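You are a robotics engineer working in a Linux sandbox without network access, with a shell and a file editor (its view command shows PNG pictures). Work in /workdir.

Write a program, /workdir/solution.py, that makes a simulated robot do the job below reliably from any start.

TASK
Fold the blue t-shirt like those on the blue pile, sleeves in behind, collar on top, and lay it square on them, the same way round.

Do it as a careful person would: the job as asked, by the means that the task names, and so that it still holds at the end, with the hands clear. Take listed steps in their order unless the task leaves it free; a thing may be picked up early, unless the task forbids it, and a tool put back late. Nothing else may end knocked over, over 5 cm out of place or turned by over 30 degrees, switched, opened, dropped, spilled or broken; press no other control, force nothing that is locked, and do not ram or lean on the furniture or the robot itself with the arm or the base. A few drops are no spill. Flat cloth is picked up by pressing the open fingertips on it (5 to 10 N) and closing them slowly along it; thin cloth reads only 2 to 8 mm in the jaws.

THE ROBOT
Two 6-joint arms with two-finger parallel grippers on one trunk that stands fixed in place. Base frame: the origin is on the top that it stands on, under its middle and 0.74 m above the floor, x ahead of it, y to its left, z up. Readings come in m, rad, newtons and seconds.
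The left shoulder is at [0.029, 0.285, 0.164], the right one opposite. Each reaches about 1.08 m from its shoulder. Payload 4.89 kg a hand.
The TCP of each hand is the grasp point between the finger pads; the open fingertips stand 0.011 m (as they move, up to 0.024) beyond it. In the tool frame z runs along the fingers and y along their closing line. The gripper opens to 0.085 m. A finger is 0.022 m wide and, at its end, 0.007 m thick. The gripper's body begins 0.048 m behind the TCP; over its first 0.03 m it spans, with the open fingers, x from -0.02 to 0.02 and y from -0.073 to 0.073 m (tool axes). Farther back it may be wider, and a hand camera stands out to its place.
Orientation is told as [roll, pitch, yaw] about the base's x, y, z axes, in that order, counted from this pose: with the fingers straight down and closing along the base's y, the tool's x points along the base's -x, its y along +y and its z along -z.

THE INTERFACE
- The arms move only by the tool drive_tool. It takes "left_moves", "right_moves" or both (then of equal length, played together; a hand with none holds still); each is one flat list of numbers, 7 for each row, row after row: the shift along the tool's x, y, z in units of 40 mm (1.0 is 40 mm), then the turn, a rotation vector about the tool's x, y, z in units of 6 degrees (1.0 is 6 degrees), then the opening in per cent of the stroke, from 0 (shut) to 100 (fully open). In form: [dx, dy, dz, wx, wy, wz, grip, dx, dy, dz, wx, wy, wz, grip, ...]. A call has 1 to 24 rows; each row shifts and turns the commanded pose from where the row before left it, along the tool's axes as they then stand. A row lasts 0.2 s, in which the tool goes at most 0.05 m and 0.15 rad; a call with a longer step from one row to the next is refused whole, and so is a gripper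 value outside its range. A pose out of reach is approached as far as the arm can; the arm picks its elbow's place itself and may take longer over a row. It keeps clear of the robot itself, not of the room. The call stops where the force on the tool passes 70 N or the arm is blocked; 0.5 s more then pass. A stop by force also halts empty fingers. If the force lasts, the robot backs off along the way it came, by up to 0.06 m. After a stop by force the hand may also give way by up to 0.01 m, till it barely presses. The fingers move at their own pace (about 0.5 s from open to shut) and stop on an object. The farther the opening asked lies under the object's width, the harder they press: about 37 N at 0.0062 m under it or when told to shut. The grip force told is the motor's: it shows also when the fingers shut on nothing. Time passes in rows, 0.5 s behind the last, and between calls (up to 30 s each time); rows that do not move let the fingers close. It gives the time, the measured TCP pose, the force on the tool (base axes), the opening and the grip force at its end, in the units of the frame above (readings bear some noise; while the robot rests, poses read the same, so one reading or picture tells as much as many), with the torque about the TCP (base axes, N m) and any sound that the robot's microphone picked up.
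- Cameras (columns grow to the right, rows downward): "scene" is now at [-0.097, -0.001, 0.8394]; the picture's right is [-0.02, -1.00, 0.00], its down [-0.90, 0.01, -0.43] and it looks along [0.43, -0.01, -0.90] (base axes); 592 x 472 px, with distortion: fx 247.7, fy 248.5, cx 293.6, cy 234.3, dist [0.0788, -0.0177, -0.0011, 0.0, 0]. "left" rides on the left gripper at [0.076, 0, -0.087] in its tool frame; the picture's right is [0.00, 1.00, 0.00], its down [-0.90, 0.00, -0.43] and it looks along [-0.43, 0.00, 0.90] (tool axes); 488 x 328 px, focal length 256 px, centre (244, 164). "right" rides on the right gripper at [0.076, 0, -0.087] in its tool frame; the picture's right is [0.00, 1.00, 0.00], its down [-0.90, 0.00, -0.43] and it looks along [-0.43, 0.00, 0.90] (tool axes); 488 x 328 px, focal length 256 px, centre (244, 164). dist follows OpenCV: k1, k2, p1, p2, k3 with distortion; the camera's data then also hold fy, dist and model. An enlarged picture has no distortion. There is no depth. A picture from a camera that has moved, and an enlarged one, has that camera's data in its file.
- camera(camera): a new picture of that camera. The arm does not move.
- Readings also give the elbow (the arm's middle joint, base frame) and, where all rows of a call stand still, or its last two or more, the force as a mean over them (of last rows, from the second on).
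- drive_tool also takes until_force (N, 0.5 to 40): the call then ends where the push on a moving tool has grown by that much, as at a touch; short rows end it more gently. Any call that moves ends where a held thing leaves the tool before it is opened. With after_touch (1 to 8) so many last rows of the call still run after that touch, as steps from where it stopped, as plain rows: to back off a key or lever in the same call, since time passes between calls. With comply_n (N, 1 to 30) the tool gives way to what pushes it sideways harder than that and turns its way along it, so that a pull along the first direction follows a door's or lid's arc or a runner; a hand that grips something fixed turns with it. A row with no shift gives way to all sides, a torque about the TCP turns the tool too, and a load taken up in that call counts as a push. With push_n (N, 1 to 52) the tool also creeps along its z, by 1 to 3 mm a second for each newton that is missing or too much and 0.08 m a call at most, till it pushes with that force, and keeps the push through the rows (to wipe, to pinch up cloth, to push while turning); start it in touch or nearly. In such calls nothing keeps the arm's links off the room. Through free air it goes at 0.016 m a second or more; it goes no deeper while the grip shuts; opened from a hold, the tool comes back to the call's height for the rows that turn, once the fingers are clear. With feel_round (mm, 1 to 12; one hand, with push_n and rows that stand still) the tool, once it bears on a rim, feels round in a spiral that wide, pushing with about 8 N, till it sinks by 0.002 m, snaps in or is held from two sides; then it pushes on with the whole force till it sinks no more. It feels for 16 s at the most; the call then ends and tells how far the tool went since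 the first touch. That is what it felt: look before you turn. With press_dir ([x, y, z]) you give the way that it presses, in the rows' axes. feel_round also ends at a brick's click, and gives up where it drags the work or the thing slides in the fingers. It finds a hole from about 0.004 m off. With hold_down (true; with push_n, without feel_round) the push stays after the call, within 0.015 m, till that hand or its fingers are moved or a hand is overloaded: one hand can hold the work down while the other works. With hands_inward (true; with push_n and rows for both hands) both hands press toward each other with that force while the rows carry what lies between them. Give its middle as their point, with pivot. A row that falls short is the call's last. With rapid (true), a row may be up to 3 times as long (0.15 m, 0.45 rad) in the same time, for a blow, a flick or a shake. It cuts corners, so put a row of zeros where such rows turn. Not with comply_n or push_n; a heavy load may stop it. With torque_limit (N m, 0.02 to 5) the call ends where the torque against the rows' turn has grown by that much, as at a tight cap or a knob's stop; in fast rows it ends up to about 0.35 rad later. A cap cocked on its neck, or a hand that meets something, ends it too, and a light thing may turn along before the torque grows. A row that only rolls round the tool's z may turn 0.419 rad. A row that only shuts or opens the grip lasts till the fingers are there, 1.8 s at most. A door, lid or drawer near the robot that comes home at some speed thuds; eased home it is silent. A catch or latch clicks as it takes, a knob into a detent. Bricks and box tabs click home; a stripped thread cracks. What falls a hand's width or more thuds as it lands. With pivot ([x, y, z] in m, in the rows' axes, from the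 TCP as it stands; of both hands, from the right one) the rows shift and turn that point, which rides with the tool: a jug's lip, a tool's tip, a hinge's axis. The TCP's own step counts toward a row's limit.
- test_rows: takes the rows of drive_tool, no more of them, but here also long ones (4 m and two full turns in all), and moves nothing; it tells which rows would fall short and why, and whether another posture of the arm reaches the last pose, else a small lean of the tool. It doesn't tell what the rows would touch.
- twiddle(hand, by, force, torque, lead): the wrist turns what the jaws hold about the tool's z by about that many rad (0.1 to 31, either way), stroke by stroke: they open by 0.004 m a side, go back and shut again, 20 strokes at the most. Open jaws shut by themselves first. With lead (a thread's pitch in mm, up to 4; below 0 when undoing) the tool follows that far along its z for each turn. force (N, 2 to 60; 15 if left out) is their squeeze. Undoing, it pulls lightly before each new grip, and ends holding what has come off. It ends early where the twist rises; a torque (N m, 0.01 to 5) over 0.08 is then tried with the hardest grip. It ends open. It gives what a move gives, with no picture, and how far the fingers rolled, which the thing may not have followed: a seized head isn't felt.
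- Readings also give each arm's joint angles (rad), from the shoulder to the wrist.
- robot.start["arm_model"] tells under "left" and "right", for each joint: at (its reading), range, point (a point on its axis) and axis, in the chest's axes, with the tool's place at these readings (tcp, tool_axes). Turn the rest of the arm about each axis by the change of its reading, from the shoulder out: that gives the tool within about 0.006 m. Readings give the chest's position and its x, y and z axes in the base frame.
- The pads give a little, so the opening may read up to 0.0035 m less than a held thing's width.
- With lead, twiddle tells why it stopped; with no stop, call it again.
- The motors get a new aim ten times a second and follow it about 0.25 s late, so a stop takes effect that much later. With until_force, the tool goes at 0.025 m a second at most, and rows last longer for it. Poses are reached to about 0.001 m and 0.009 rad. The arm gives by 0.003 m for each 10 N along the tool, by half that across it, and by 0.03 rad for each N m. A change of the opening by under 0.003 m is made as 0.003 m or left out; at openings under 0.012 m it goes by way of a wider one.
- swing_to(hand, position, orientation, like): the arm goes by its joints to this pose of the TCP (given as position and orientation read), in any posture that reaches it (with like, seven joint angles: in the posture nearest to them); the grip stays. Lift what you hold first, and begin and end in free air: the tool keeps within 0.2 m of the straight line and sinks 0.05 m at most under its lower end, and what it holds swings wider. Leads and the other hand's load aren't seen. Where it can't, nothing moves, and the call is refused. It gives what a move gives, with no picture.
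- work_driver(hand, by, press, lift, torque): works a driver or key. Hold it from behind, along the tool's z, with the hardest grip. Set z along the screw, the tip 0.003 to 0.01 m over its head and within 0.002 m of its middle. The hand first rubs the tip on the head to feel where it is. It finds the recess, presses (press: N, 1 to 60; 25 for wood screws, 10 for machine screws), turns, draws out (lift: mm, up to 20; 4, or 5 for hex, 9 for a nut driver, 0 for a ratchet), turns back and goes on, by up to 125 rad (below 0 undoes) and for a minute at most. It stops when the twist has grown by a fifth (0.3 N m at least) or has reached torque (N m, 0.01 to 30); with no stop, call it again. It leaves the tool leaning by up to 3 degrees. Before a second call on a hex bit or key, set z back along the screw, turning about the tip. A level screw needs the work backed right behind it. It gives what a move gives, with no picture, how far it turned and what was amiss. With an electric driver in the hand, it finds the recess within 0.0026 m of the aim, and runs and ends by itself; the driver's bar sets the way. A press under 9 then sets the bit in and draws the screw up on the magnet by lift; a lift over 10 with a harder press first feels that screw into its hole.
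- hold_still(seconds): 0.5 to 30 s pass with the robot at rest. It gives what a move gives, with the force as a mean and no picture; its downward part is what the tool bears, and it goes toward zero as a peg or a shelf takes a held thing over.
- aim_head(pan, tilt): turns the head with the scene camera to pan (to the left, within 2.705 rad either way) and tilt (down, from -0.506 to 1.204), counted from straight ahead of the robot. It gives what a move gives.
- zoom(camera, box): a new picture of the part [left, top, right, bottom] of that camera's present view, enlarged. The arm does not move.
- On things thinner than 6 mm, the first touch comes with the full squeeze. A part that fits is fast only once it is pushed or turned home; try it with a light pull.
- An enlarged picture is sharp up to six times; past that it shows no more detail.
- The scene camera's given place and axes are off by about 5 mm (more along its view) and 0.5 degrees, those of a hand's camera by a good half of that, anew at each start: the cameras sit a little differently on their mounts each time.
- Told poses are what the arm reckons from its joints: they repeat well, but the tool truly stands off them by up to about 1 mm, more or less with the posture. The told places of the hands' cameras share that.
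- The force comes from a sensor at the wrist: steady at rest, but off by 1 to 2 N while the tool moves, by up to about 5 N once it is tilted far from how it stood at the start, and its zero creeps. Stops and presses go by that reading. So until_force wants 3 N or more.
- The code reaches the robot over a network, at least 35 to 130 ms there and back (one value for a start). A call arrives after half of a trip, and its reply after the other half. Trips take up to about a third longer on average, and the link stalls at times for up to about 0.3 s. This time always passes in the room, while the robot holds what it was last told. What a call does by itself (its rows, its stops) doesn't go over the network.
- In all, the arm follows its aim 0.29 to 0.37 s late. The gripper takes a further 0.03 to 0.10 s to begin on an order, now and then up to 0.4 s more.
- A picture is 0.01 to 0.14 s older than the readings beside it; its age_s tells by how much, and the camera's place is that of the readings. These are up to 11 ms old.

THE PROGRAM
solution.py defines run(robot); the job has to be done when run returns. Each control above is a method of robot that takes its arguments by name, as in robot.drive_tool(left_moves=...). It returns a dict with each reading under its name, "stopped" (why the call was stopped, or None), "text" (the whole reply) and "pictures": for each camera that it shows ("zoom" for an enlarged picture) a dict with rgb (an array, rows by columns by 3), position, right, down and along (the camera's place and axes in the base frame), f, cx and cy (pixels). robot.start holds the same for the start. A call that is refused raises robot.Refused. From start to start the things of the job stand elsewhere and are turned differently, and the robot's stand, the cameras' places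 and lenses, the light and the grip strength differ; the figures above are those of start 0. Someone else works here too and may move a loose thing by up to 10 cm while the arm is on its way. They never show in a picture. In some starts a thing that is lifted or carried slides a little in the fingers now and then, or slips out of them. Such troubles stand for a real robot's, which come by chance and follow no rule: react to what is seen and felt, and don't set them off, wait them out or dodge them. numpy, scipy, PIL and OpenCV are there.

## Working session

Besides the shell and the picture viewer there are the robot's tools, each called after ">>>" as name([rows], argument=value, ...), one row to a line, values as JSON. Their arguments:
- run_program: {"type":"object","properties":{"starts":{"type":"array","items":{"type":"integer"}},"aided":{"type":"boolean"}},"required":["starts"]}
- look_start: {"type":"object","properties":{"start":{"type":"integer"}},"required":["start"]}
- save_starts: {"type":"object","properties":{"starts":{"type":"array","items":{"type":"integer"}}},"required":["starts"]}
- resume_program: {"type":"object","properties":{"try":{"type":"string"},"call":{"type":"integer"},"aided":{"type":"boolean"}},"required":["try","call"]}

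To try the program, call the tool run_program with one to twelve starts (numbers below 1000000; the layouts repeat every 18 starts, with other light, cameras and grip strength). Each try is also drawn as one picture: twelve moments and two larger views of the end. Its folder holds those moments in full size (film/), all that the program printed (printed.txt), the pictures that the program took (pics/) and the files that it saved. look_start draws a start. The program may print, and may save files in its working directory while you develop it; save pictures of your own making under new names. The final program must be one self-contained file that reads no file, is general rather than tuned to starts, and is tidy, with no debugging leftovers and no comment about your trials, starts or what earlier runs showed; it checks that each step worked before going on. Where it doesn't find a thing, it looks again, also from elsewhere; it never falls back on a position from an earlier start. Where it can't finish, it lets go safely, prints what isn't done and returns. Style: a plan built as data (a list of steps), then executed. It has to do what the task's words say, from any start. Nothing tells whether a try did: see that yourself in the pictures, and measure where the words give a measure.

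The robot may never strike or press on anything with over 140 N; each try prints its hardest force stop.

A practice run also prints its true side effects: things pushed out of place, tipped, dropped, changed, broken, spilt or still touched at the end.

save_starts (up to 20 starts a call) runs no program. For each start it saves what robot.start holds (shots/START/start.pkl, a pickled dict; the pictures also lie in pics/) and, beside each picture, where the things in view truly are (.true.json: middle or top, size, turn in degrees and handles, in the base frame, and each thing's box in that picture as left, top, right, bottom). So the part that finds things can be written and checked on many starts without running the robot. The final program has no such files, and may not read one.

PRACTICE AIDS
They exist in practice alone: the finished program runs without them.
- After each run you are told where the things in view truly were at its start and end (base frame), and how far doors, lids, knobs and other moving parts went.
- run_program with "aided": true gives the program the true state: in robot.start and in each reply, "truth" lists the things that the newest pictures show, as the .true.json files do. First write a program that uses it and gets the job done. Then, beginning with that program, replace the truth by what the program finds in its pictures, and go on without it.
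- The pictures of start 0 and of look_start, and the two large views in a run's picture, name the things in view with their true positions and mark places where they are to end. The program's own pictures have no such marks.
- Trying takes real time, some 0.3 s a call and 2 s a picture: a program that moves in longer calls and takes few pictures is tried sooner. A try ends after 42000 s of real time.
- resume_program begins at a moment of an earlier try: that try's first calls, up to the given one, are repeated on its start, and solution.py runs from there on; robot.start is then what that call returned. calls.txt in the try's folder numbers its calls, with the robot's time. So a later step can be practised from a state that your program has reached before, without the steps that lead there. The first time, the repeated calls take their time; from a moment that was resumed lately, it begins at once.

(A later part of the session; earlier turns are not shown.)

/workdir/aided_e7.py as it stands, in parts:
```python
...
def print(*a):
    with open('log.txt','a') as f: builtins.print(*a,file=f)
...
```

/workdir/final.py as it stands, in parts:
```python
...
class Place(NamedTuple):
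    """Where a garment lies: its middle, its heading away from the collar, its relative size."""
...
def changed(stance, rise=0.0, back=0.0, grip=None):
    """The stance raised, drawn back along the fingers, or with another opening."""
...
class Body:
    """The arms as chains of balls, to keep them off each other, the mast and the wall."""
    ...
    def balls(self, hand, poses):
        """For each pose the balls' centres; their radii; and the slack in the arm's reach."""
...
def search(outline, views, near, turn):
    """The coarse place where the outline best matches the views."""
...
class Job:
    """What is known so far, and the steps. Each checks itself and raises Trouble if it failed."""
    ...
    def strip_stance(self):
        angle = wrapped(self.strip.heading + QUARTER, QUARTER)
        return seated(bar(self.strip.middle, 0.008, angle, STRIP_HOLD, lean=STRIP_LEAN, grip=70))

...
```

```bash
cd /workdir && cat ev.py; for s in 0 1 2 3 4 5 6 7 8 9 10 11; do echo -n "$s: "; grep -h -E "variant|top_z" runs/012_start$s/log.txt | tr '\n' ' '; grep -c EXTRA runs/012_start$s/log.txt; done; python ev.py 012 zoom 0 4 8 1 5 9 6 10 3 7 11
```

```text
"""end views in the pile's frame: python ev.py run cam starts..."""
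import sys,re,ast,glob,json
from kin import *
def view(pic,pc,pa,z,res=0.0007,hl=0.165,hw=0.165):
    a=np.arange(hl,-hl,-res); b=np.arange(hw,-hw,-res); A,B=np.meshgrid(a,b,indexing='ij')
    P=np.stack([pc[0]+A*np.cos(pa)-B*np.sin(pa),pc[1]+A*np.sin(pa)+B*np.cos(pa),0*A+z],-1)-pic['position']
    d=P@pic['along']; u=pic['f']*(P@pic['right'])/d+pic['cx']; v=pic['f']*(P@pic['down'])/d+pic['cy']
    return cv2.remap(np.ascontiguousarray(pic["rgb"][:,:,::-1]),u.astype('f4'),v.astype('f4'),cv2.INTER_CUBIC)
if __name__=='__main__':
    run,cam=sys.argv[1:3]; ims=[]; res=0.0007
    for i in map(int,sys.argv[3:]):
        T=[t for t in json.load(open(f'shots/{i%18}/pics/000_scene.true.json'))['things'] if 'yaw' in t and t['centre'][2]>0.02][0]
        pic=loadpic(sorted(glob.glob(f'runs/{run}_start{i}/pics/*_{cam}.png'))[-1])
        im=np.ascontiguousarray(view(pic,T['centre'],np.radians(T['yaw']-90),0.06)); c=0.165/res
        for g,col in((0,(0,255,255)),(0.025,(0,0,255))):
            for x in np.arange(-0.1145-g,0.1145+g,0.004):
                for s in(-1,1): im[int(c+x/res),int(c+s*(0.0945+g)/res)]=col
            for y in np.arange(-0.0945-g,0.0945+g,0.004):
                for s in(-1,1): im[int(c+s*(0.1145+g)/res),int(c+y/res)]=col
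        try: tag=[l for l in open(f'runs/{run}_start{i}/log.txt') if l.startswith('variant')][0][8:-1]
        except Exception: tag=''
        cv2.putText(im,f'{i} {tag}',(4,460),0,0.55,(0,0,0),3); cv2.putText(im,f'{i} {tag}',(4,460),0,0.55,(255,255,255)); ims.append(im)
    while len(ims)%4: ims.append(0*ims[0])
    cv2.imwrite('my/m.png',np.vstack([np.hstack(ims[i:i+4]) for i in range(0,len(ims),4)]))
0: variant (0.04, 0.08) top_z 0.075 neck [0.295, 0.339, 0.044] centre [0.409, 0.346, 0.055] 0
1: variant (0.032, 0.08) top_z 0.079 neck [0.225, 0.428, 0.043] centre [0.326, 0.472, 0.057] 0
2: variant (0.026, 0.0) 7
3: variant (0.04, 0.2) top_z 0.081 neck [0.214, 0.372, 0.043] centre [0.321, 0.37, 0.058] 0
4: variant (0.04, 0.08) top_z 0.077 neck [0.29, 0.352, 0.043] centre [0.395, 0.393, 0.056] 0
5: variant (0.032, 0.08) top_z 0.079 neck [0.298, 0.386, 0.043] centre [0.406, 0.382, 0.057] 0
6: variant (0.026, 0.0) top_z 0.077 neck [0.283, 0.373, 0.043] centre [0.391, 0.369, 0.056] 0
7: variant (0.04, 0.2) top_z 0.08 neck [0.283, 0.369, 0.043] centre [0.382, 0.411, 0.057] 0
8: variant (0.04, 0.08) top_z 0.081 neck [0.25, 0.371, 0.043] centre [0.357, 0.383, 0.058] 0
9: variant (0.032, 0.08) top_z 0.08 neck [0.312, 0.361, 0.043] centre [0.418, 0.353, 0.056] 0
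10: variant (0.026, 0.0) top_z 0.079 neck [0.203, 0.457, 0.045] centre [0.309, 0.445, 0.058] 0
11: variant (0.04, 0.2) top_z 0.076 neck [0.306, 0.401, 0.053] centre [0.419, 0.404, 0.055] 0
```

View /workdir/my/m.png

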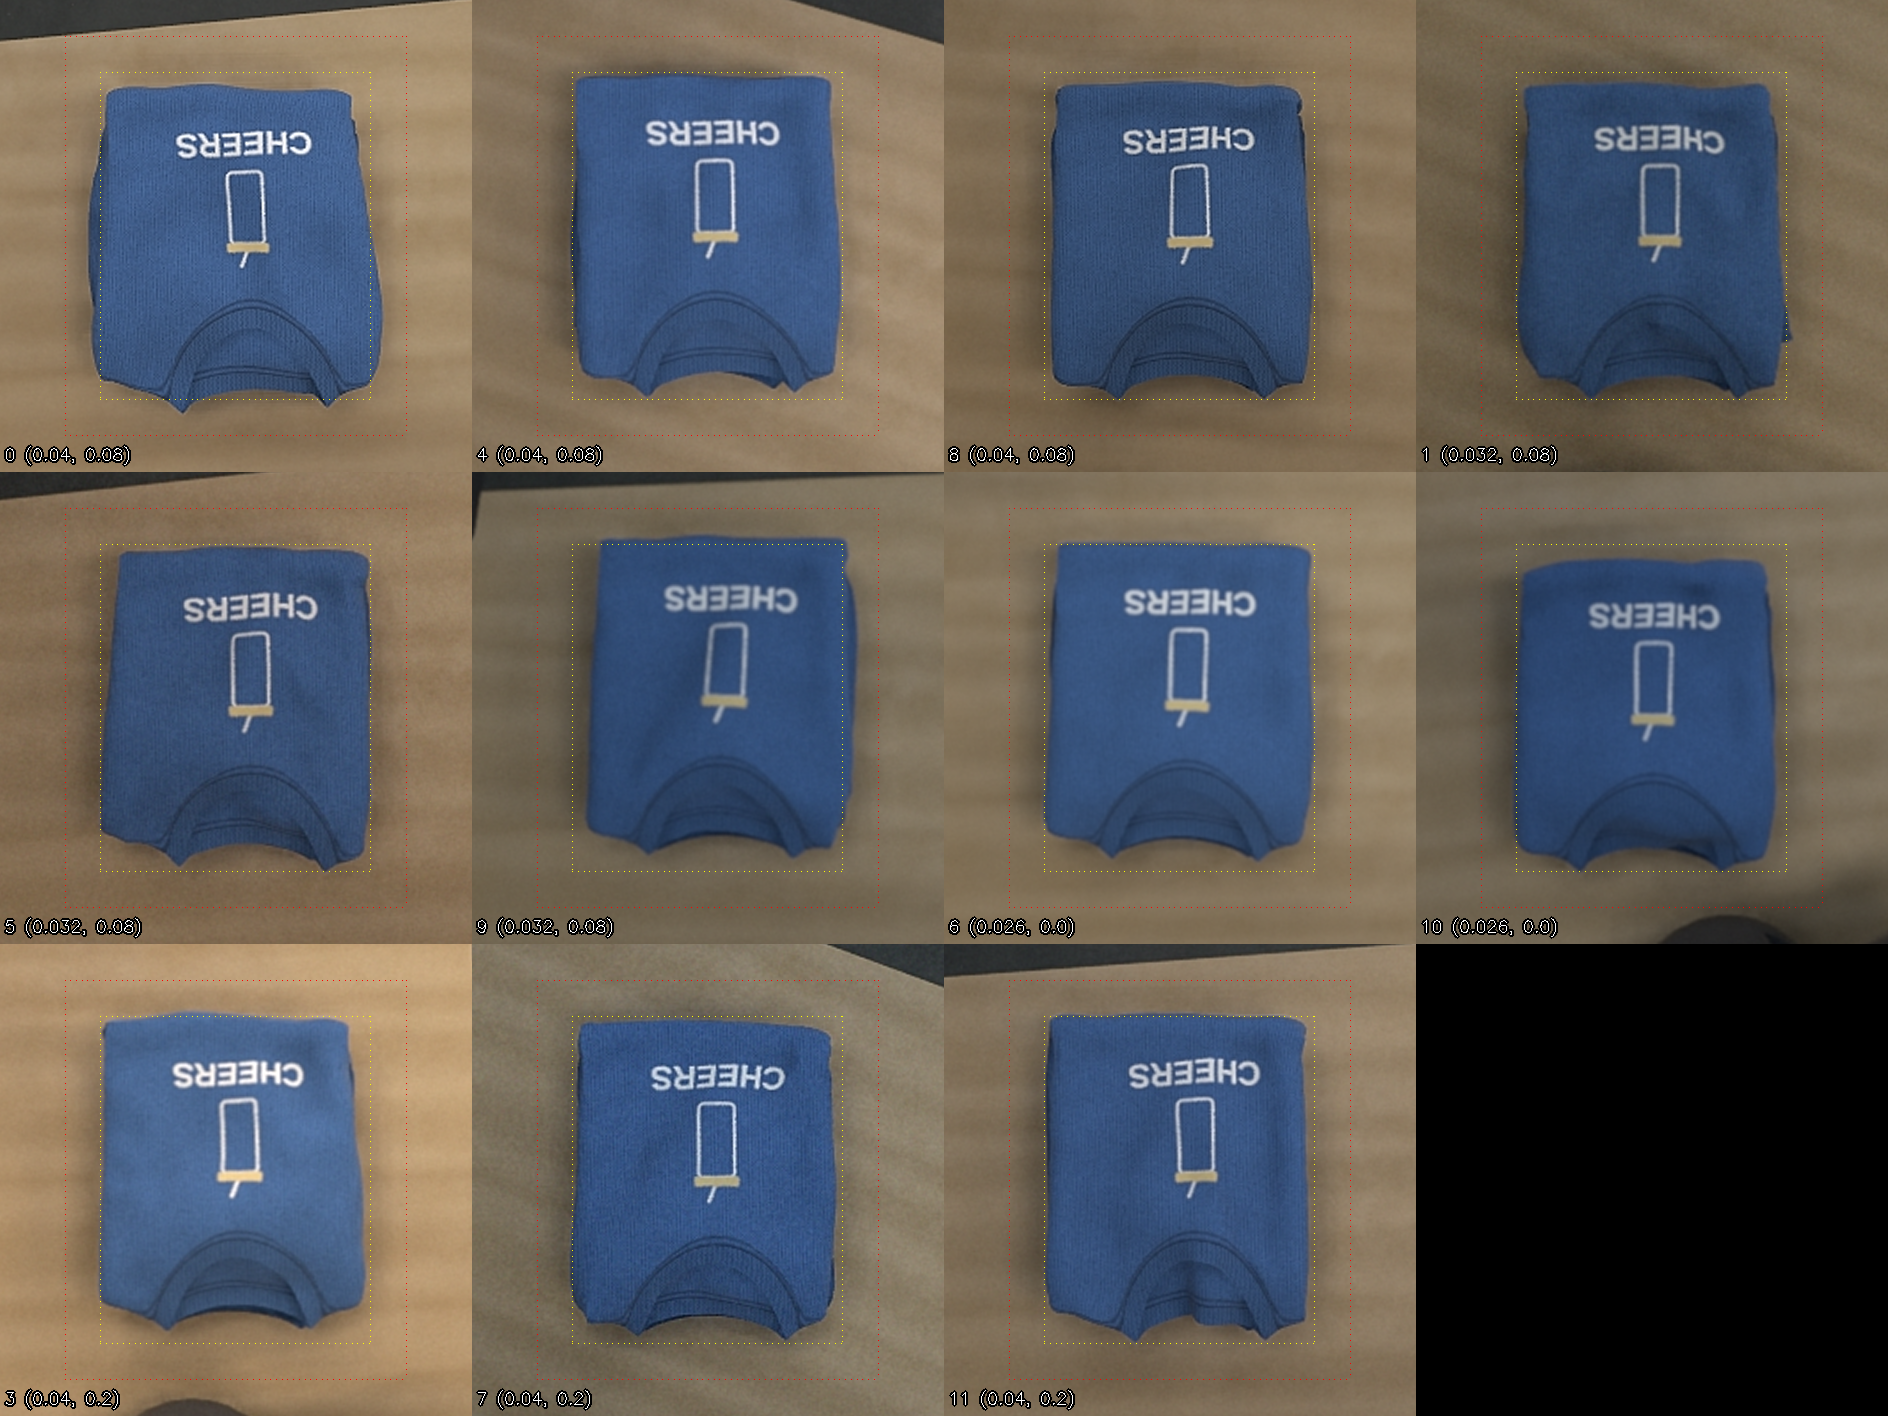

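```bash
cd /workdir && cut -c1-330 runs/012_start2/log.txt | tail -22; python - <<'E'
import cv2,glob,numpy as np
ims=[]
for s in (0,4,8,1,5,9,6,10,3,7,11):
    im=cv2.imread(sorted(glob.glob(f'runs/012_start{s}/pics/*_right.png'))[-1]); cv2.putText(im,str(s),(5,25),0,0.8,(0,255,255),2); ims.append(im)
ims.append(0*ims[0])
cv2.imwrite('my/side.png',np.vstack([np.hstack(ims[i:i+4]) for i in range(0,12,4)]))
E
```

```text
t=20.2 n=7 | [0.129, 0.025, 0.028] F[0, 0, 3] g4.5 | [0.521, 0.03, 0.027] F[0, -1, 7] g5.1 
t=24.5 n=18 | [0.565, 0.176, 0.39] F[0, 0, -1] g3.9 | [0.568, -0.221, 0.391] F[0, 2, -1] g4.8 
   fit pile 1 [0.4011, 0.4064, 0.215, 0.9992, 1.0014] seen 0.64 belied 0.00
t=27.6 n=11 | [0.326, 0.177, 0.194] F[0, 0, 0] g3.9 | [0.319, -0.22, 0.206] F[0, 1, -1] g4.8 
t=30.7 n=12 | [0.534, 0.177, 0.035] F[0, 2, 0] g2.7 | [0.54, -0.222, 0.037] F[0, 1, 1] g4.5 
t=32.4 n=5 | [0.564, 0.164, 0.093] F[0, 2, 0] g26.1 | [0.571, -0.222, 0.095] F[0, 0, 0] g25.5 
t=34.1 n=5 | [0.47, 0.17, 0.243] F[0, 0, -1] g85.2 | [0.469, -0.23, 0.243] F[1, 1, 0] g85.2 
   fit strip 2 [0.4484, -0.0221, -1.562, 0.9957, 0.9901] seen 1.00 belied 0.00
t=39.2 n=12 | [0.477, -0.016, 0.143] F[-4, 31, 1] g59.1 | [0.418, -0.028, 0.143] F[5, -31, -1] g59.1 
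   fit strip 3 [0.4522, -0.0245, -1.5689, 0.9696, 0.9948] seen 1.00 belied 0.00
t=41.0 n=3 | [0.474, -0.007, 0.034] F[-8, 34, 2] g59.1 | [0.416, -0.038, 0.034] F[9, -34, -2] g59.1 
t=48.9 n=9 | [0.476, -0.007, 0.03] F[-3, 36, 12] g7.2 | [0.42, -0.037, 0.03] F[5, -33, 13] g7.5 
t=50.3 n=7 | [0.474, -0.012, 0.108] F[0, 1, -1] g6.3 | [0.416, -0.028, 0.109] F[0, -1, -1] g6.9 EXTRA [('stops so far', '1, the hardest at 75 N'), ('stopped in row 5 (left hand)', 'the force on the tool passed its limit at 75 N (the readings are from after the stop) (hand on the other arm); the commanded pose is now the measured
t=51.6 n=2 | [0.476, -0.011, 0.042] F[-9, 34, 6] g6.3 | [0.417, -0.033, 0.043] F[9, -34, 1] g6.9 EXTRA [('stops so far', '1, the hardest at 75 N')]
t=54.3 n=7 | [0.49, -0.024, 0.154] F[0, 1, -1] g42.3 | [0.389, -0.019, 0.153] F[0, 0, -1] g42.9 EXTRA [('stops so far', '1, the hardest at 75 N')]
t=57.4 n=12 | [0.469, 0.17, 0.244] F[0, 0, -1] g85.2 | [0.47, -0.231, 0.243] F[0, 0, 0] g85.2 EXTRA [('stops so far', '1, the hardest at 75 N')]
   fit strip 2 [0.4268, -0.0961, -1.8687, 0.9892, 0.996] seen 0.41 belied 0.41
t=60.3 n=4 | [0.47, 0.06, 0.344] F[0, 0, -1] g85.2 | [0.471, -0.259, 0.344] F[0, 0, 0] g85.2 EXTRA [('stops so far', '1, the hardest at 75 N')]
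   fit strip 2 [0.4261, -0.0978, -1.8758, 0.9908, 0.9856] seen 0.41 belied 0.42
t=63.9 n=7 | [0.42, 0.331, 0.362] F[0, 0, 0] g85.2 | [0.421, -0.23, 0.363] F[0, 0, 0] g85.2 EXTRA [('stops so far', '1, the hardest at 75 N')]
   fit strip 2 [0.4271, -0.0985, -1.874, 0.9938, 0.9931] seen 0.41 belied 0.42
t=67.9 n=7 | [0.42, 0.331, 0.478] F[0, 0, -1] g42.3 | [0.42, -0.23, 0.478] F[0, 0, 0] g42.0 EXTRA [('stops so far', '1, the hardest at 75 N')]
```

View /workdir/my/side.png

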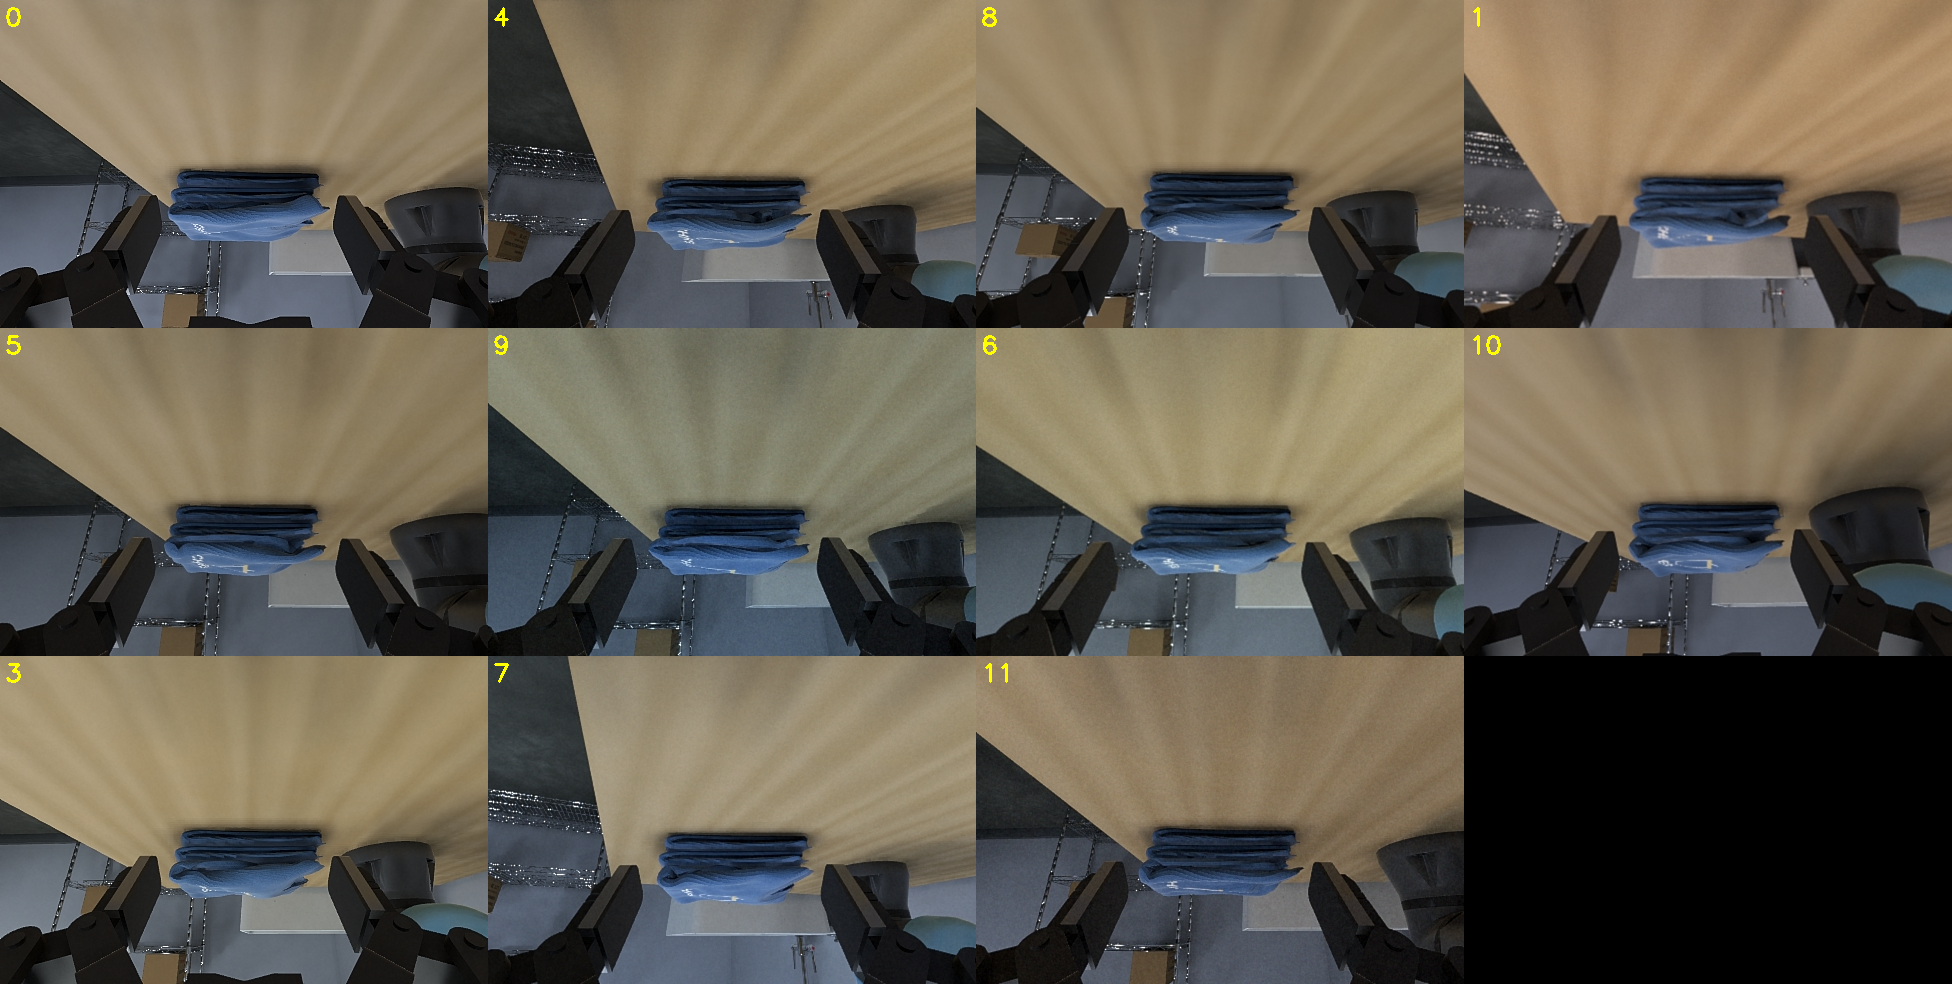

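View /workdir/runs/012_start2/film.png

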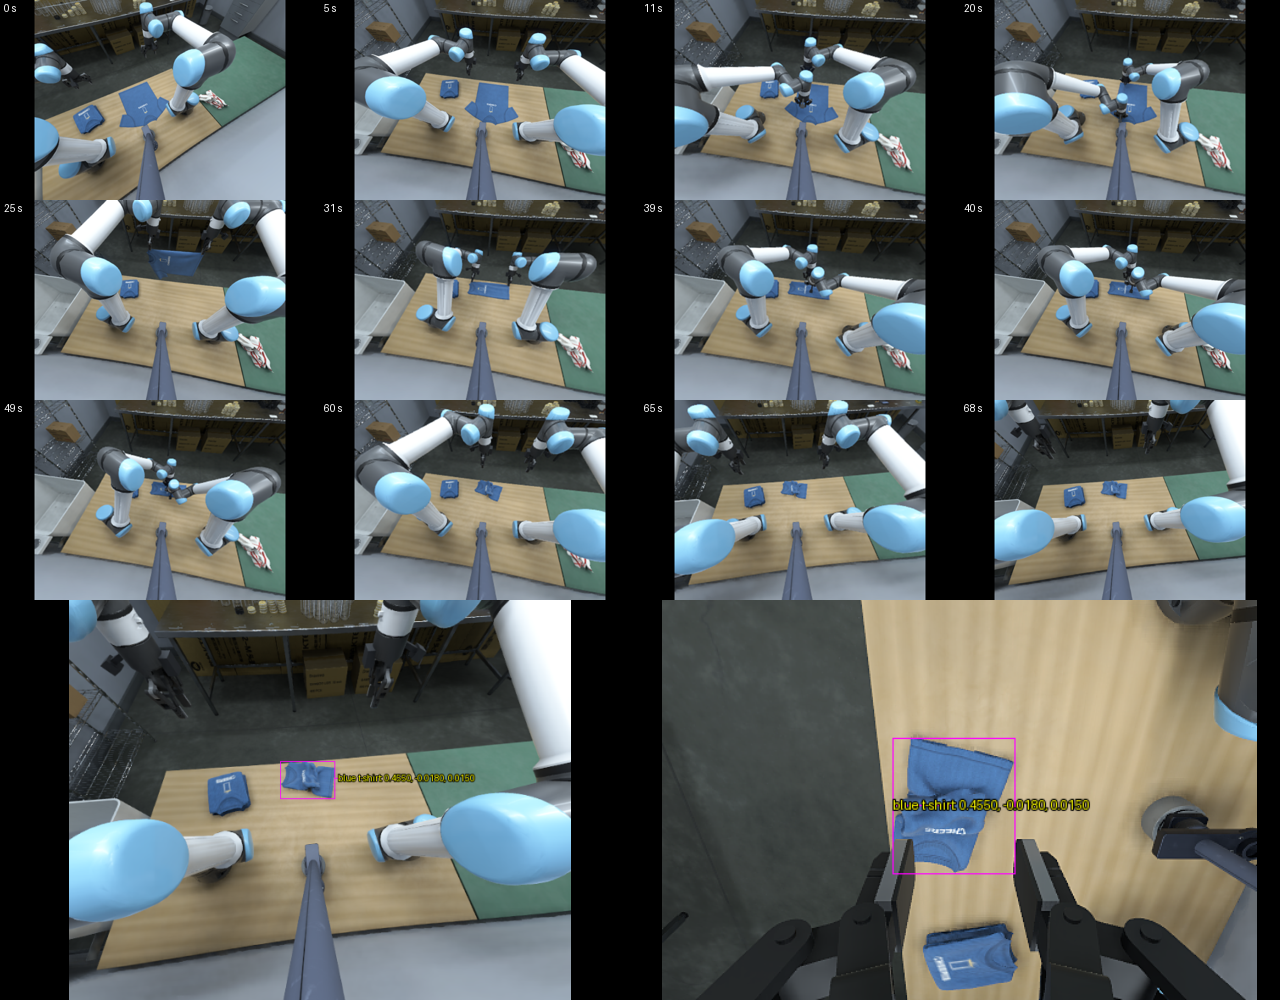

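```bash
cd /workdir && python - <<'E'
import re,ast
for run,ss in (('012',range(12)),('011',[1009,1010,1011,1013,1016,1018,1020,1021,1022,1023,1024,1025])):
  for s in ss:
    L=[l for l in open(f'runs/{run}_start{s}/log.txt')]
    v=[l for l in L if l.startswith('variant')]
    out=[]
    for l in L:
        if l.startswith('t='):
            F=[ast.literal_eval(f) for f in re.findall(r'F(\[[^\]]*\])',l)]
            m=max(abs(f[i]) for f in F for i in (0,1))
            out.append(m)
    print(s,v[0][8:-1] if v else '',out)
E
cat t3.py; cat t4.py
```

```text
0 (0.04, 0.08) [0, 1, 0, 1, 1, 2, 1, 0, 1, 0, 1, 2, 2, 2, 2, 3, 1, 1, 1, 1]
1 (0.032, 0.08) [0, 3, 1, 1, 1, 1, 2, 2, 2, 0, 0, 0, 1, 2, 2, 3, 1, 2, 2, 1]
2 (0.026, 0.0) [0, 2, 1, 0, 1, 2, 1, 2, 2, 1, 31, 34, 36, 1, 34, 1, 0, 0, 0, 0]
3 (0.04, 0.2) [0, 1, 1, 1, 1, 2, 2, 2, 1, 1, 1, 1, 1, 4, 2, 4, 3, 1, 0, 1]
4 (0.04, 0.08) [0, 1, 0, 0, 6, 1, 1, 1, 1, 1, 0, 1, 1, 3, 2, 2, 2, 2, 0, 1]
5 (0.032, 0.08) [0, 1, 0, 0, 2, 1, 1, 2, 2, 1, 1, 1, 2, 2, 2, 3, 2, 2, 1, 0]
6 (0.026, 0.0) [0, 1, 0, 0, 2, 1, 1, 1, 1, 0, 1, 1, 2, 2, 1, 2, 1, 1, 1, 2]
7 (0.04, 0.2) [1, 1, 1, 0, 1, 1, 1, 2, 2, 0, 1, 1, 2, 5, 3, 4, 5, 3, 1, 2]
8 (0.04, 0.08) [0, 1, 1, 0, 2, 2, 2, 2, 1, 0, 1, 1, 1, 2, 3, 4, 3, 2, 1, 2]
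9 (0.032, 0.08) [0, 2, 2, 2, 1, 1, 1, 2, 1, 0, 1, 1, 2, 2, 1, 5, 3, 4, 1, 2]
10 (0.026, 0.0) [0, 0, 0, 1, 2, 1, 1, 1, 2, 0, 1, 1, 2, 2, 2, 3, 2, 1, 1, 0]
11 (0.04, 0.2) [0, 0, 0, 1, 2, 1, 1, 1, 1, 0, 0, 1, 2, 2, 1, 1, 0, 1, 1, 1]
1009  [1, 1, 1, 0, 1, 1, 1, 1, 1, 1, 1, 1, 1, 2, 1, 2, 2, 1, 1]
1010  [1, 1, 0, 0, 1, 2, 2, 2, 1, 0, 1, 1, 2, 2, 1, 1, 2, 1, 1]
1011  [1, 1, 1, 1, 2, 1, 1, 2, 2, 1, 1, 1, 1, 2, 1, 2, 2, 1, 1]
1013  [0, 1, 1, 1, 2, 2, 2, 1, 1, 1, 1, 0, 1, 3, 2, 2, 1, 1, 2]
1016  [0, 0, 1, 1, 1, 1, 2, 3, 1, 0, 1, 1, 2, 2, 2, 3, 2, 2, 0]
1018  [1, 2, 0, 1, 3, 2, 1, 2, 1, 1, 1, 1, 1, 3, 3, 4, 4, 1, 1]
1020  [0, 1, 0, 0, 1, 1, 1, 1, 1, 0, 1, 1, 2, 3, 2, 1, 1, 1, 1]
1021  [1, 1, 1, 0, 2, 2, 1, 2, 2, 1, 1, 1, 1, 2, 3, 4, 3, 3, 1]
1022  [0, 0, 0, 0, 1, 1, 1, 1, 1, 0, 1, 0, 1, 3, 1, 2, 1, 1, 0]
1023  [1, 2, 1, 1, 2, 3, 2, 2, 3, 0, 0, 1, 1, 4, 3, 3, 3, 1, 2]
1024  [1, 1, 1, 0, 2, 1, 1, 1, 1, 1, 1, 1, 2, 2, 2, 2, 2, 1, 1]
1025  [1, 1, 1, 1, 3, 1, 1, 1, 0, 1, 1, 1, 2, 0, 2, 2, 1, 1, 1]
"""stand-in robot: plays the plan with true places, reports clearances"""
import pickle,json,sys,time,numpy as np
from scipy.spatial.transform import Rotation as Rot
import final as S
from t1 import truth
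class Fake:
    class Refused(Exception): pass
    def __init__(s,d): s.start=d; s.r={k:v for k,v in d.items() if k!='pictures'}; s.rows=0; s.calls=0
    def aim_head(s,**k): pass
    def drive_tool(s,left_moves,right_moves,push_n=None):
        s.calls+=1
        for h,m in(('left',left_moves),('right',right_moves)):
            m=np.reshape(m,(-1,7)); assert len(m)<=24; R=Rot.from_euler('xyz',s.r[h+'_orientation']).as_matrix()@S.DOWN; p=np.array(s.r[h+'_position'])
            for r in m:
                assert np.linalg.norm(r[:3])*0.04<0.0495 and np.radians(6)*np.linalg.norm(r[3:6])<0.149,r
                p=p+R@r[:3]*0.04; R=R@Rot.from_rotvec(np.radians(6)*r[3:6]).as_matrix()
            s.r[h+'_position']=p.tolist(); s.r[h+'_orientation']=Rot.from_matrix(R@S.DOWN).as_euler('xyz').tolist(); s.r[h+'_finger_gap']=max(0.006,m[-1,6]*0.000853)
        s.rows+=len(m); return dict(s.r)
def why(B,rows):
    A=np.array([B.margins(h,np.array(rows)) for h in(0,1)]); i=np.unravel_index(A.argmin(),A.shape)
    return '%3d%s%s'%(1000*A.min(),'LR'[i[0]],('reach','wall','mast','self','arm')[i[1]][:2])
def trial(i,verbose=False,dp=(0,0,0),ds=(0,0,0)):
    d=pickle.load(open(f'shots/{i}/start.pkl','rb')); sh,pl=truth(json.load(open(f'shots/{i}/pics/000_scene.true.json'))['things'])
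    if pl is None: return
    pl=S.Place(*np.add(pl[:3],dp)); sh=S.Place(*np.add(sh[:3],ds))
    R=Fake(d); J=S.Job(R); J.look=lambda *c:[None]; S.print_shows=lambda *a:True
    S.locate=lambda o,v,near=None,turn=0: sh if o is S.SHIRT else J.workplace._replace(y=J.workplace.y-0.003) if o is S.STRIP else pl
    log=[]; drive=J.arms.drive; J.arms.drive=lambda rows,**k:(log.extend(rows),drive(rows,**k)); out=[]; t0=time.time()
    for st in S.PLAN:
        log.clear(); st.action(J); out.append(why(J.body,log) if log else '  -   ')
        if st.action is S.Job.drape:
            g=1
            for r in log:
                m=r[:,:3].mean(0)
                if m[2]>0.2 and r[0,6]==0:
                    cl=np.array([[*(m[:2]+np.array([-0.02,u])@pl.axes()),z] for u in np.linspace(-0.09,0.09,7) for z in np.linspace(m[2]-0.2,m[2],8)]); C,rr,_=J.body.balls(0,r[:1]); g=min(g,J.body.gap(C[:,:16],rr[:16],cl,np.array([0.01]))[0])
            out.append('cloth%4d'%(1000*g))
        if verbose:
            print('--',st.aim)
            for r in log: print(np.round(r[0],2).tolist(),np.round(r[1],2).tolist(),why(J.body,[r]))
    print('%3d'%i,'|'.join(out),'%.0fs cpu%.1f'%(R.rows*0.2+R.calls*0.6,time.time()-t0))
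if __name__=='__main__':
    if len(sys.argv)>1: trial(int(sys.argv[1]),True)
    else:
        print('    '+'|'.join(s.action.__name__[:6].ljust(6) for s in S.PLAN))
        for i in list(range(18))+list(range(900,920)): trial(i)
import t3,numpy as np
S=t3.S
for t,toe in((0.04,0.08),(0.032,0.08),(0.026,0.0),(0.04,0.2)):
    S.STRIP_HOLD,S.TOE_IN=t,toe; S.STRIP_LEAN=np.array([0,-0.25])-2.5*(0.07-t)*np.array([1.5,1]); print(t,toe)
    for i in (1,3,10,16,17): t3.trial(i)
```

```bash
cd /workdir && cat > t5.py <<'E'
import pickle,numpy as np,final as S,re,ast
def hold(t): S.STRIP_HOLD=t; S.STRIP_LEAN=np.array([0,-0.25])-2.5*(0.07-t)*np.array([1.5,1])
names=sum([[n]*k for n,k in (('base',2),('sh',4),('upper',10),('elb',4),('fore',9),('w1',4),('w2',3),('fl',5),('grip',3),('fing',3),('cam',2))],[])
for s in range(12):
    d=pickle.load(open(f'shots/{s}/start.pkl','rb')); B=S.Body(d)
    L=[l for l in open(f'runs/012_start{s}/log.txt') if 'fit strip 2' in l][0]
    st=S.Place(*ast.literal_eval(re.search(r'\[.*\]',L).group()))
    out=[]
    for t in (0.026,0.032,0.04,0.05):
        hold(t); J=S.Job.__new__(S.Job); J.strip=st
        x=S.changed(J.strip_stance(),rise=0.11)
        a,r,_=B.balls(0,x[[0]]); b,_,_=B.balls(1,x[[1]])
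        D=np.linalg.norm(a[0][:,None]-b[0][None],axis=-1)-r[:,None]-r; i,j=np.unravel_index(D.argmin(),D.shape)
        out.append('%.3f %s%d-%s%d'%(D.min(),names[i],i,names[j],j))
    print(s,np.round(st[:3],3),np.round(B.shoulders[0],3),out)
E
python t5.py; ls runs/012_start2/film runs/012_start2/pics; cat runs/012_start2/calls.txt | cut -c1-150 | sed -n 15,32p
```

```text
0 [ 0.448 -0.026 -1.574] [0.06  0.42  0.164] ['0.028 w233-w235', '0.030 w233-w235', '0.031 w233-w235', '0.033 w233-w235']
1 [ 0.448 -0.019 -1.563] [0.06  0.42  0.164] ['0.028 w233-w235', '0.029 w233-w235', '0.031 w233-w235', '0.033 w233-w235']
2 [ 0.448 -0.022 -1.562] [0.06  0.42  0.164] ['0.029 w233-w235', '0.030 w233-w235', '0.031 w233-w235', '0.034 w233-w235']
3 [ 0.452 -0.02  -1.565] [0.06  0.42  0.164] ['0.028 w233-w235', '0.029 w233-w235', '0.031 w233-w235', '0.033 w233-w235']
4 [ 0.45  -0.023 -1.564] [0.06  0.42  0.164] ['0.029 w233-w235', '0.030 w233-w235', '0.031 w233-w235', '0.033 w233-w235']
5 [ 0.449 -0.021 -1.554] [0.06  0.42  0.164] ['0.029 w233-w235', '0.030 w233-w235', '0.032 w233-w235', '0.034 w233-w235']
6 [ 0.45  -0.022 -1.563] [0.06  0.42  0.164] ['0.028 w233-w235', '0.030 w233-w235', '0.031 w233-w235', '0.033 w233-w235']
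7 [ 0.448 -0.021 -1.561] [0.06  0.42  0.164] ['0.029 w233-w235', '0.030 w233-w235', '0.031 w233-w235', '0.033 w233-w235']
8 [ 0.45  -0.022 -1.562] [0.06  0.42  0.164] ['0.029 w233-w235', '0.030 w233-w235', '0.031 w233-w235', '0.033 w233-w235']
9 [ 0.447 -0.026 -1.552] [0.06  0.42  0.164] ['0.030 w233-w235', '0.032 w233-w235', '0.033 w233-w235', '0.035 w233-w235']
10 [ 0.449 -0.023 -1.56 ] [0.06  0.42  0.164] ['0.029 w233-w235', '0.030 w233-w235', '0.032 w233-w235', '0.034 w233-w235']
11 [ 0.453 -0.023 -1.568] [0.06  0.42  0.164] ['0.028 w233-w235', '0.029 w233-w235', '0.031 w233-w235', '0.033 w233-w235']
runs/012_start2/film:
00_0s.png
01_5s.png
02_11s.png
03_20s.png
04_25s.png
05_31s.png
06_39s.png
07_40s.png
08_49s.png
09_60s.png
10_65s.png
11_68s.png

runs/012_start2/pics:
000_left.json
000_left.png
000_right.json
000_right.png
000_scene.json
000_scene.png
003_scene.json
003_scene.png
005_left.json
005_left.png
008_left.json
008_left.png
009_right.json
009_right.png
010_scene.json
010_scene.png
015_scene.json
015_scene.png
022_left.json
022_left.png
023_right.json
023_right.png
026_left.json
026_left.png
027_right.json
027_right.png
028_scene.json
028_scene.png
038_left.json
038_left.png
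039_right.json
039_right.png
043_left.json
043_left.png
044_right.json
044_right.png
048_left.json
048_left.png
049_right.json
049_right.png
15 30.7 s drive_tool
16 32.4 s drive_tool
17 34.1 s drive_tool
18 35.2 s aim_head
19 35.2 s camera
20 35.4 s camera
21 39.2 s drive_tool
22 39.3 s camera
23 39.4 s camera
24 39.5 s camera
25 41.0 s drive_tool
26 48.9 s drive_tool
27 50.3 s drive_tool
28 51.6 s drive_tool
29 54.3 s drive_tool
30 57.4 s drive_tool
31 58.5 s aim_head
32 58.5 s camera
```

```bash
cd /workdir && python - <<'E'
import cv2,numpy as np
def row(s):
    import glob
    ims=[cv2.imread(f'runs/012_start{s}/pics/{n}.png') for n in ('026_left','027_right')]
    sc=cv2.imread(f'runs/012_start{s}/pics/028_scene.png')[20:220,200:500]
    ims.append(cv2.resize(sc,(492,328),interpolation=cv2.INTER_CUBIC))
    return np.hstack(ims)
cv2.imwrite('my/m2.png',np.vstack([row(s) for s in (2,6,10,4)]))
E
grep -h -A3 "fit strip 2" runs/012_start6/log.txt runs/012_start10/log.txt runs/012_start4/log.txt | cut -c1-140
```

```text
   fit strip 2 [0.4501, -0.0217, -1.5632, 0.9896, 1.0109] seen 1.00 belied 0.00
t=41.4 n=12 | [0.481, -0.021, 0.142] F[0, 0, 0] g60.0 | [0.416, -0.021, 0.144] F[1, 0, 0] g59.2 
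   fit strip 3 [0.4491, -0.0263, -1.5733, 0.9691, 1.0097] seen 0.95 belied 0.01
t=43.4 n=3 | [0.48, -0.021, 0.034] F[0, 0, 0] g60.0 | [0.416, -0.022, 0.035] F[1, 0, 0] g59.2 
--
   fit strip 2 [0.4489, -0.0232, -1.5605, 1.0026, 0.9754] seen 1.00 belied 0.00
t=42.6 n=12 | [0.478, -0.024, 0.144] F[0, 1, 0] g58.4 | [0.414, -0.023, 0.144] F[0, -1, 0] g58.8 
   fit strip 3 [0.4504, -0.0327, -1.5572, 0.9672, 0.9706] seen 1.00 belied 0.01
t=44.6 n=3 | [0.479, -0.023, 0.033] F[-1, 0, -1] g58.8 | [0.414, -0.024, 0.035] F[0, 0, 0] g58.8 
--
   fit strip 2 [0.4505, -0.0227, -1.564, 0.994, 1.0107] seen 1.00 belied 0.00
t=40.6 n=12 | [0.494, -0.022, 0.142] F[0, 0, 0] g58.9 | [0.403, -0.023, 0.144] F[0, 0, 0] g59.3 
   fit strip 3 [0.4495, -0.0292, -1.5706, 0.979, 1.024] seen 1.00 belied 0.00
t=42.4 n=3 | [0.493, -0.022, 0.034] F[0, 0, 0] g58.9 | [0.403, -0.023, 0.035] F[0, 1, 0] g59.3 [ WARN:0@0.064] global loadsave.cpp:275 findDecoder imread_('runs/012_start10/pics/026_left.png'): can't open/read file: check file path/integrity
[ WARN:0@0.064] global loadsave.cpp:275 findDecoder imread_('runs/012_start10/pics/027_right.png'): can't open/read file: check file path/integrity
[ WARN:0@0.064] global loadsave.cpp:275 findDecoder imread_('runs/012_start10/pics/028_scene.png'): can't open/read file: check file path/integrity
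Traceback (most recent call last):
  File "<stdin>", line 8, in <module>
  File "<stdin>", line 5, in row
TypeError: 'NoneType' object is not subscriptable
```

View /workdir/my/m2.png

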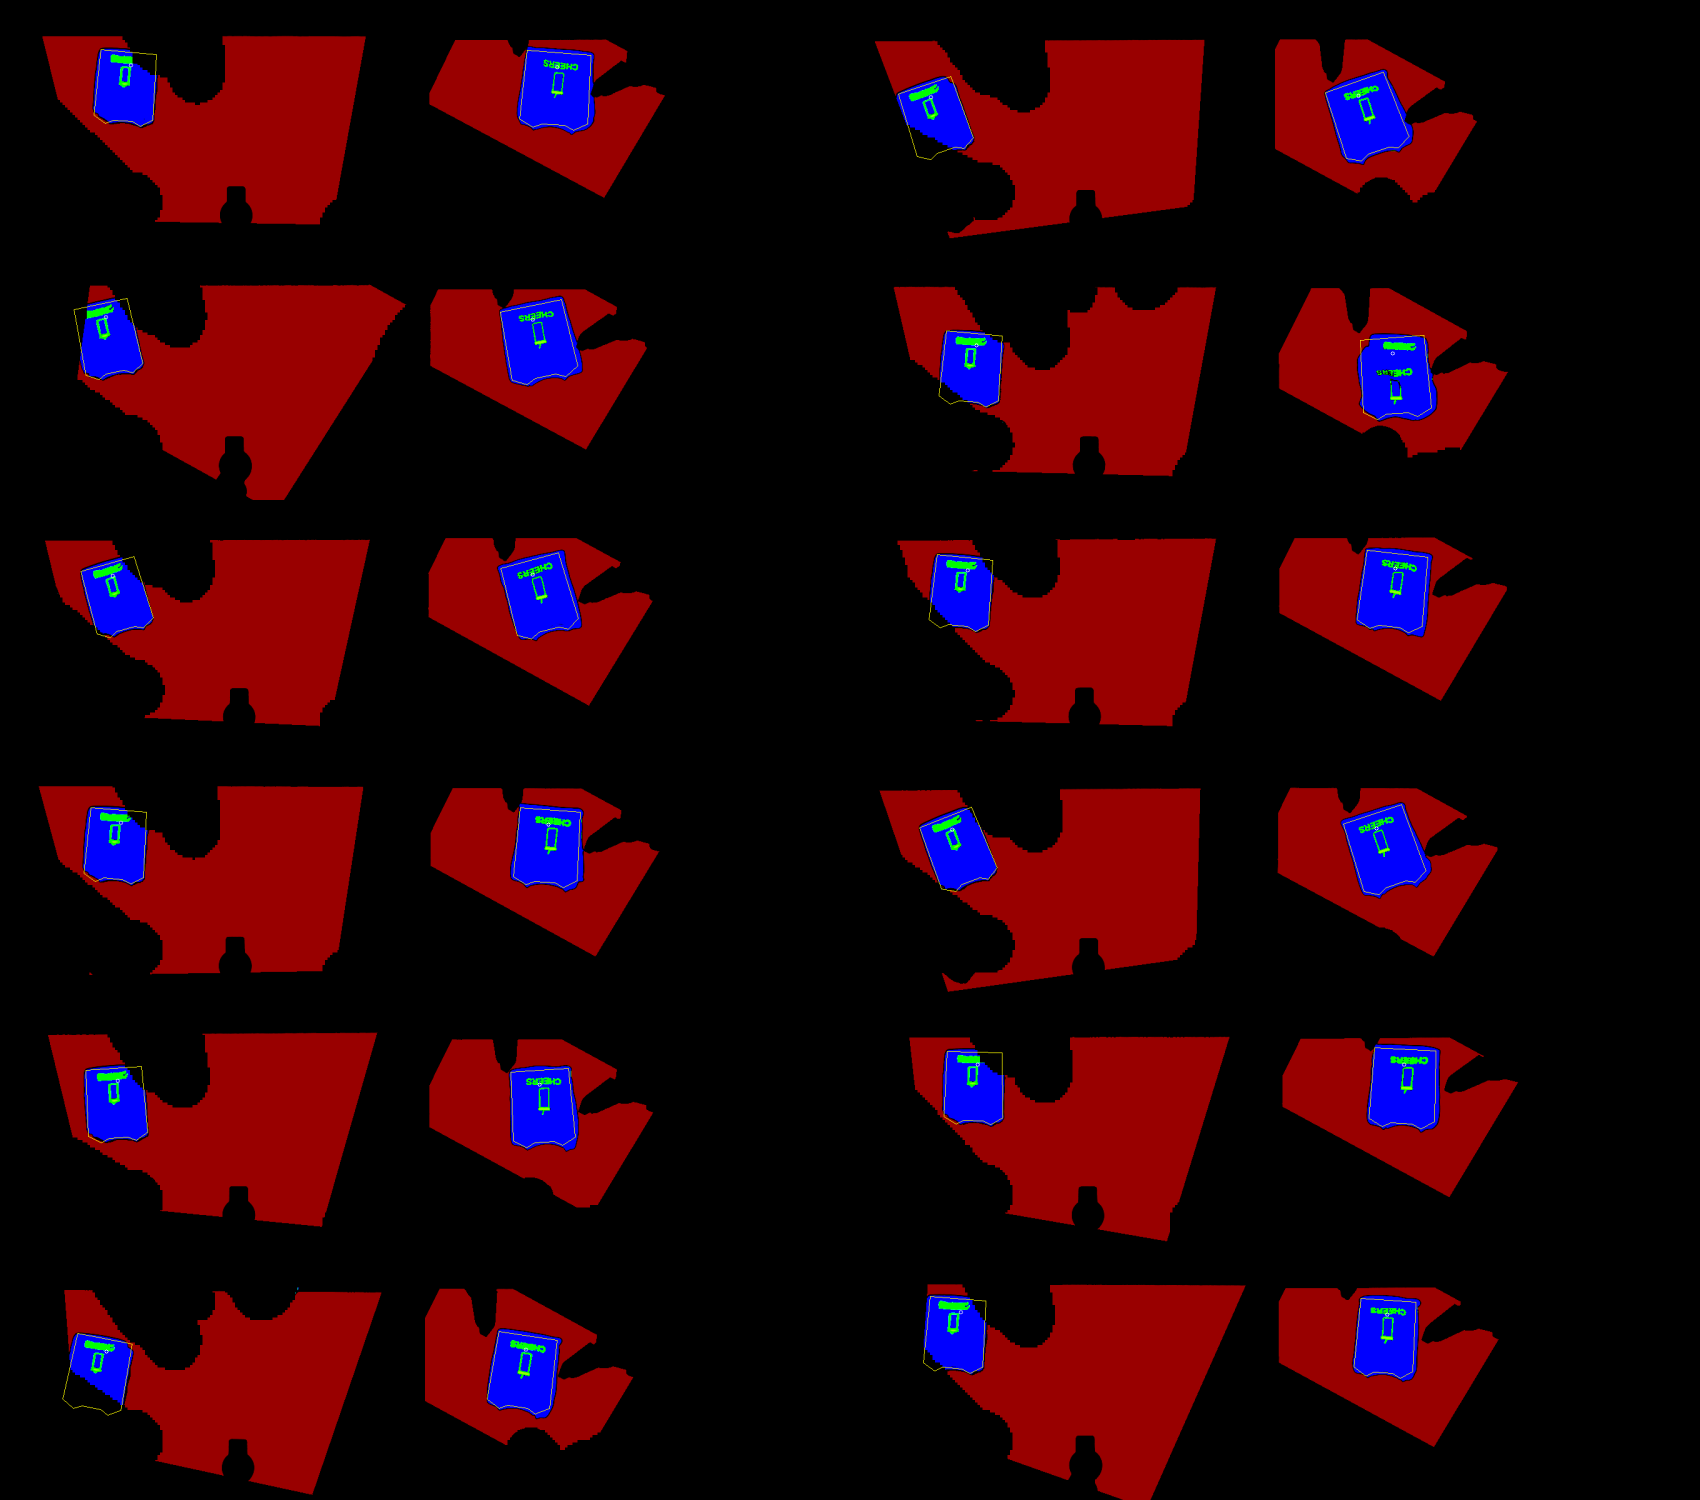

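```bash
cd /workdir && python - <<'E'
import cv2,numpy as np
def row(s):
    ims=[cv2.imread(f'runs/012_start{s}/pics/{n}.png') for n in ('026_left','027_right')]
    sc=cv2.imread(f'runs/012_start{s}/pics/028_scene.png')[20:220,200:500]
    ims.append(cv2.resize(sc,(492,328),interpolation=cv2.INTER_CUBIC))
    return np.hstack(ims)
cv2.imwrite('my/touch.png',np.vstack([row(s) for s in (2,6,4)]))
E
```

```text
(no output)
```

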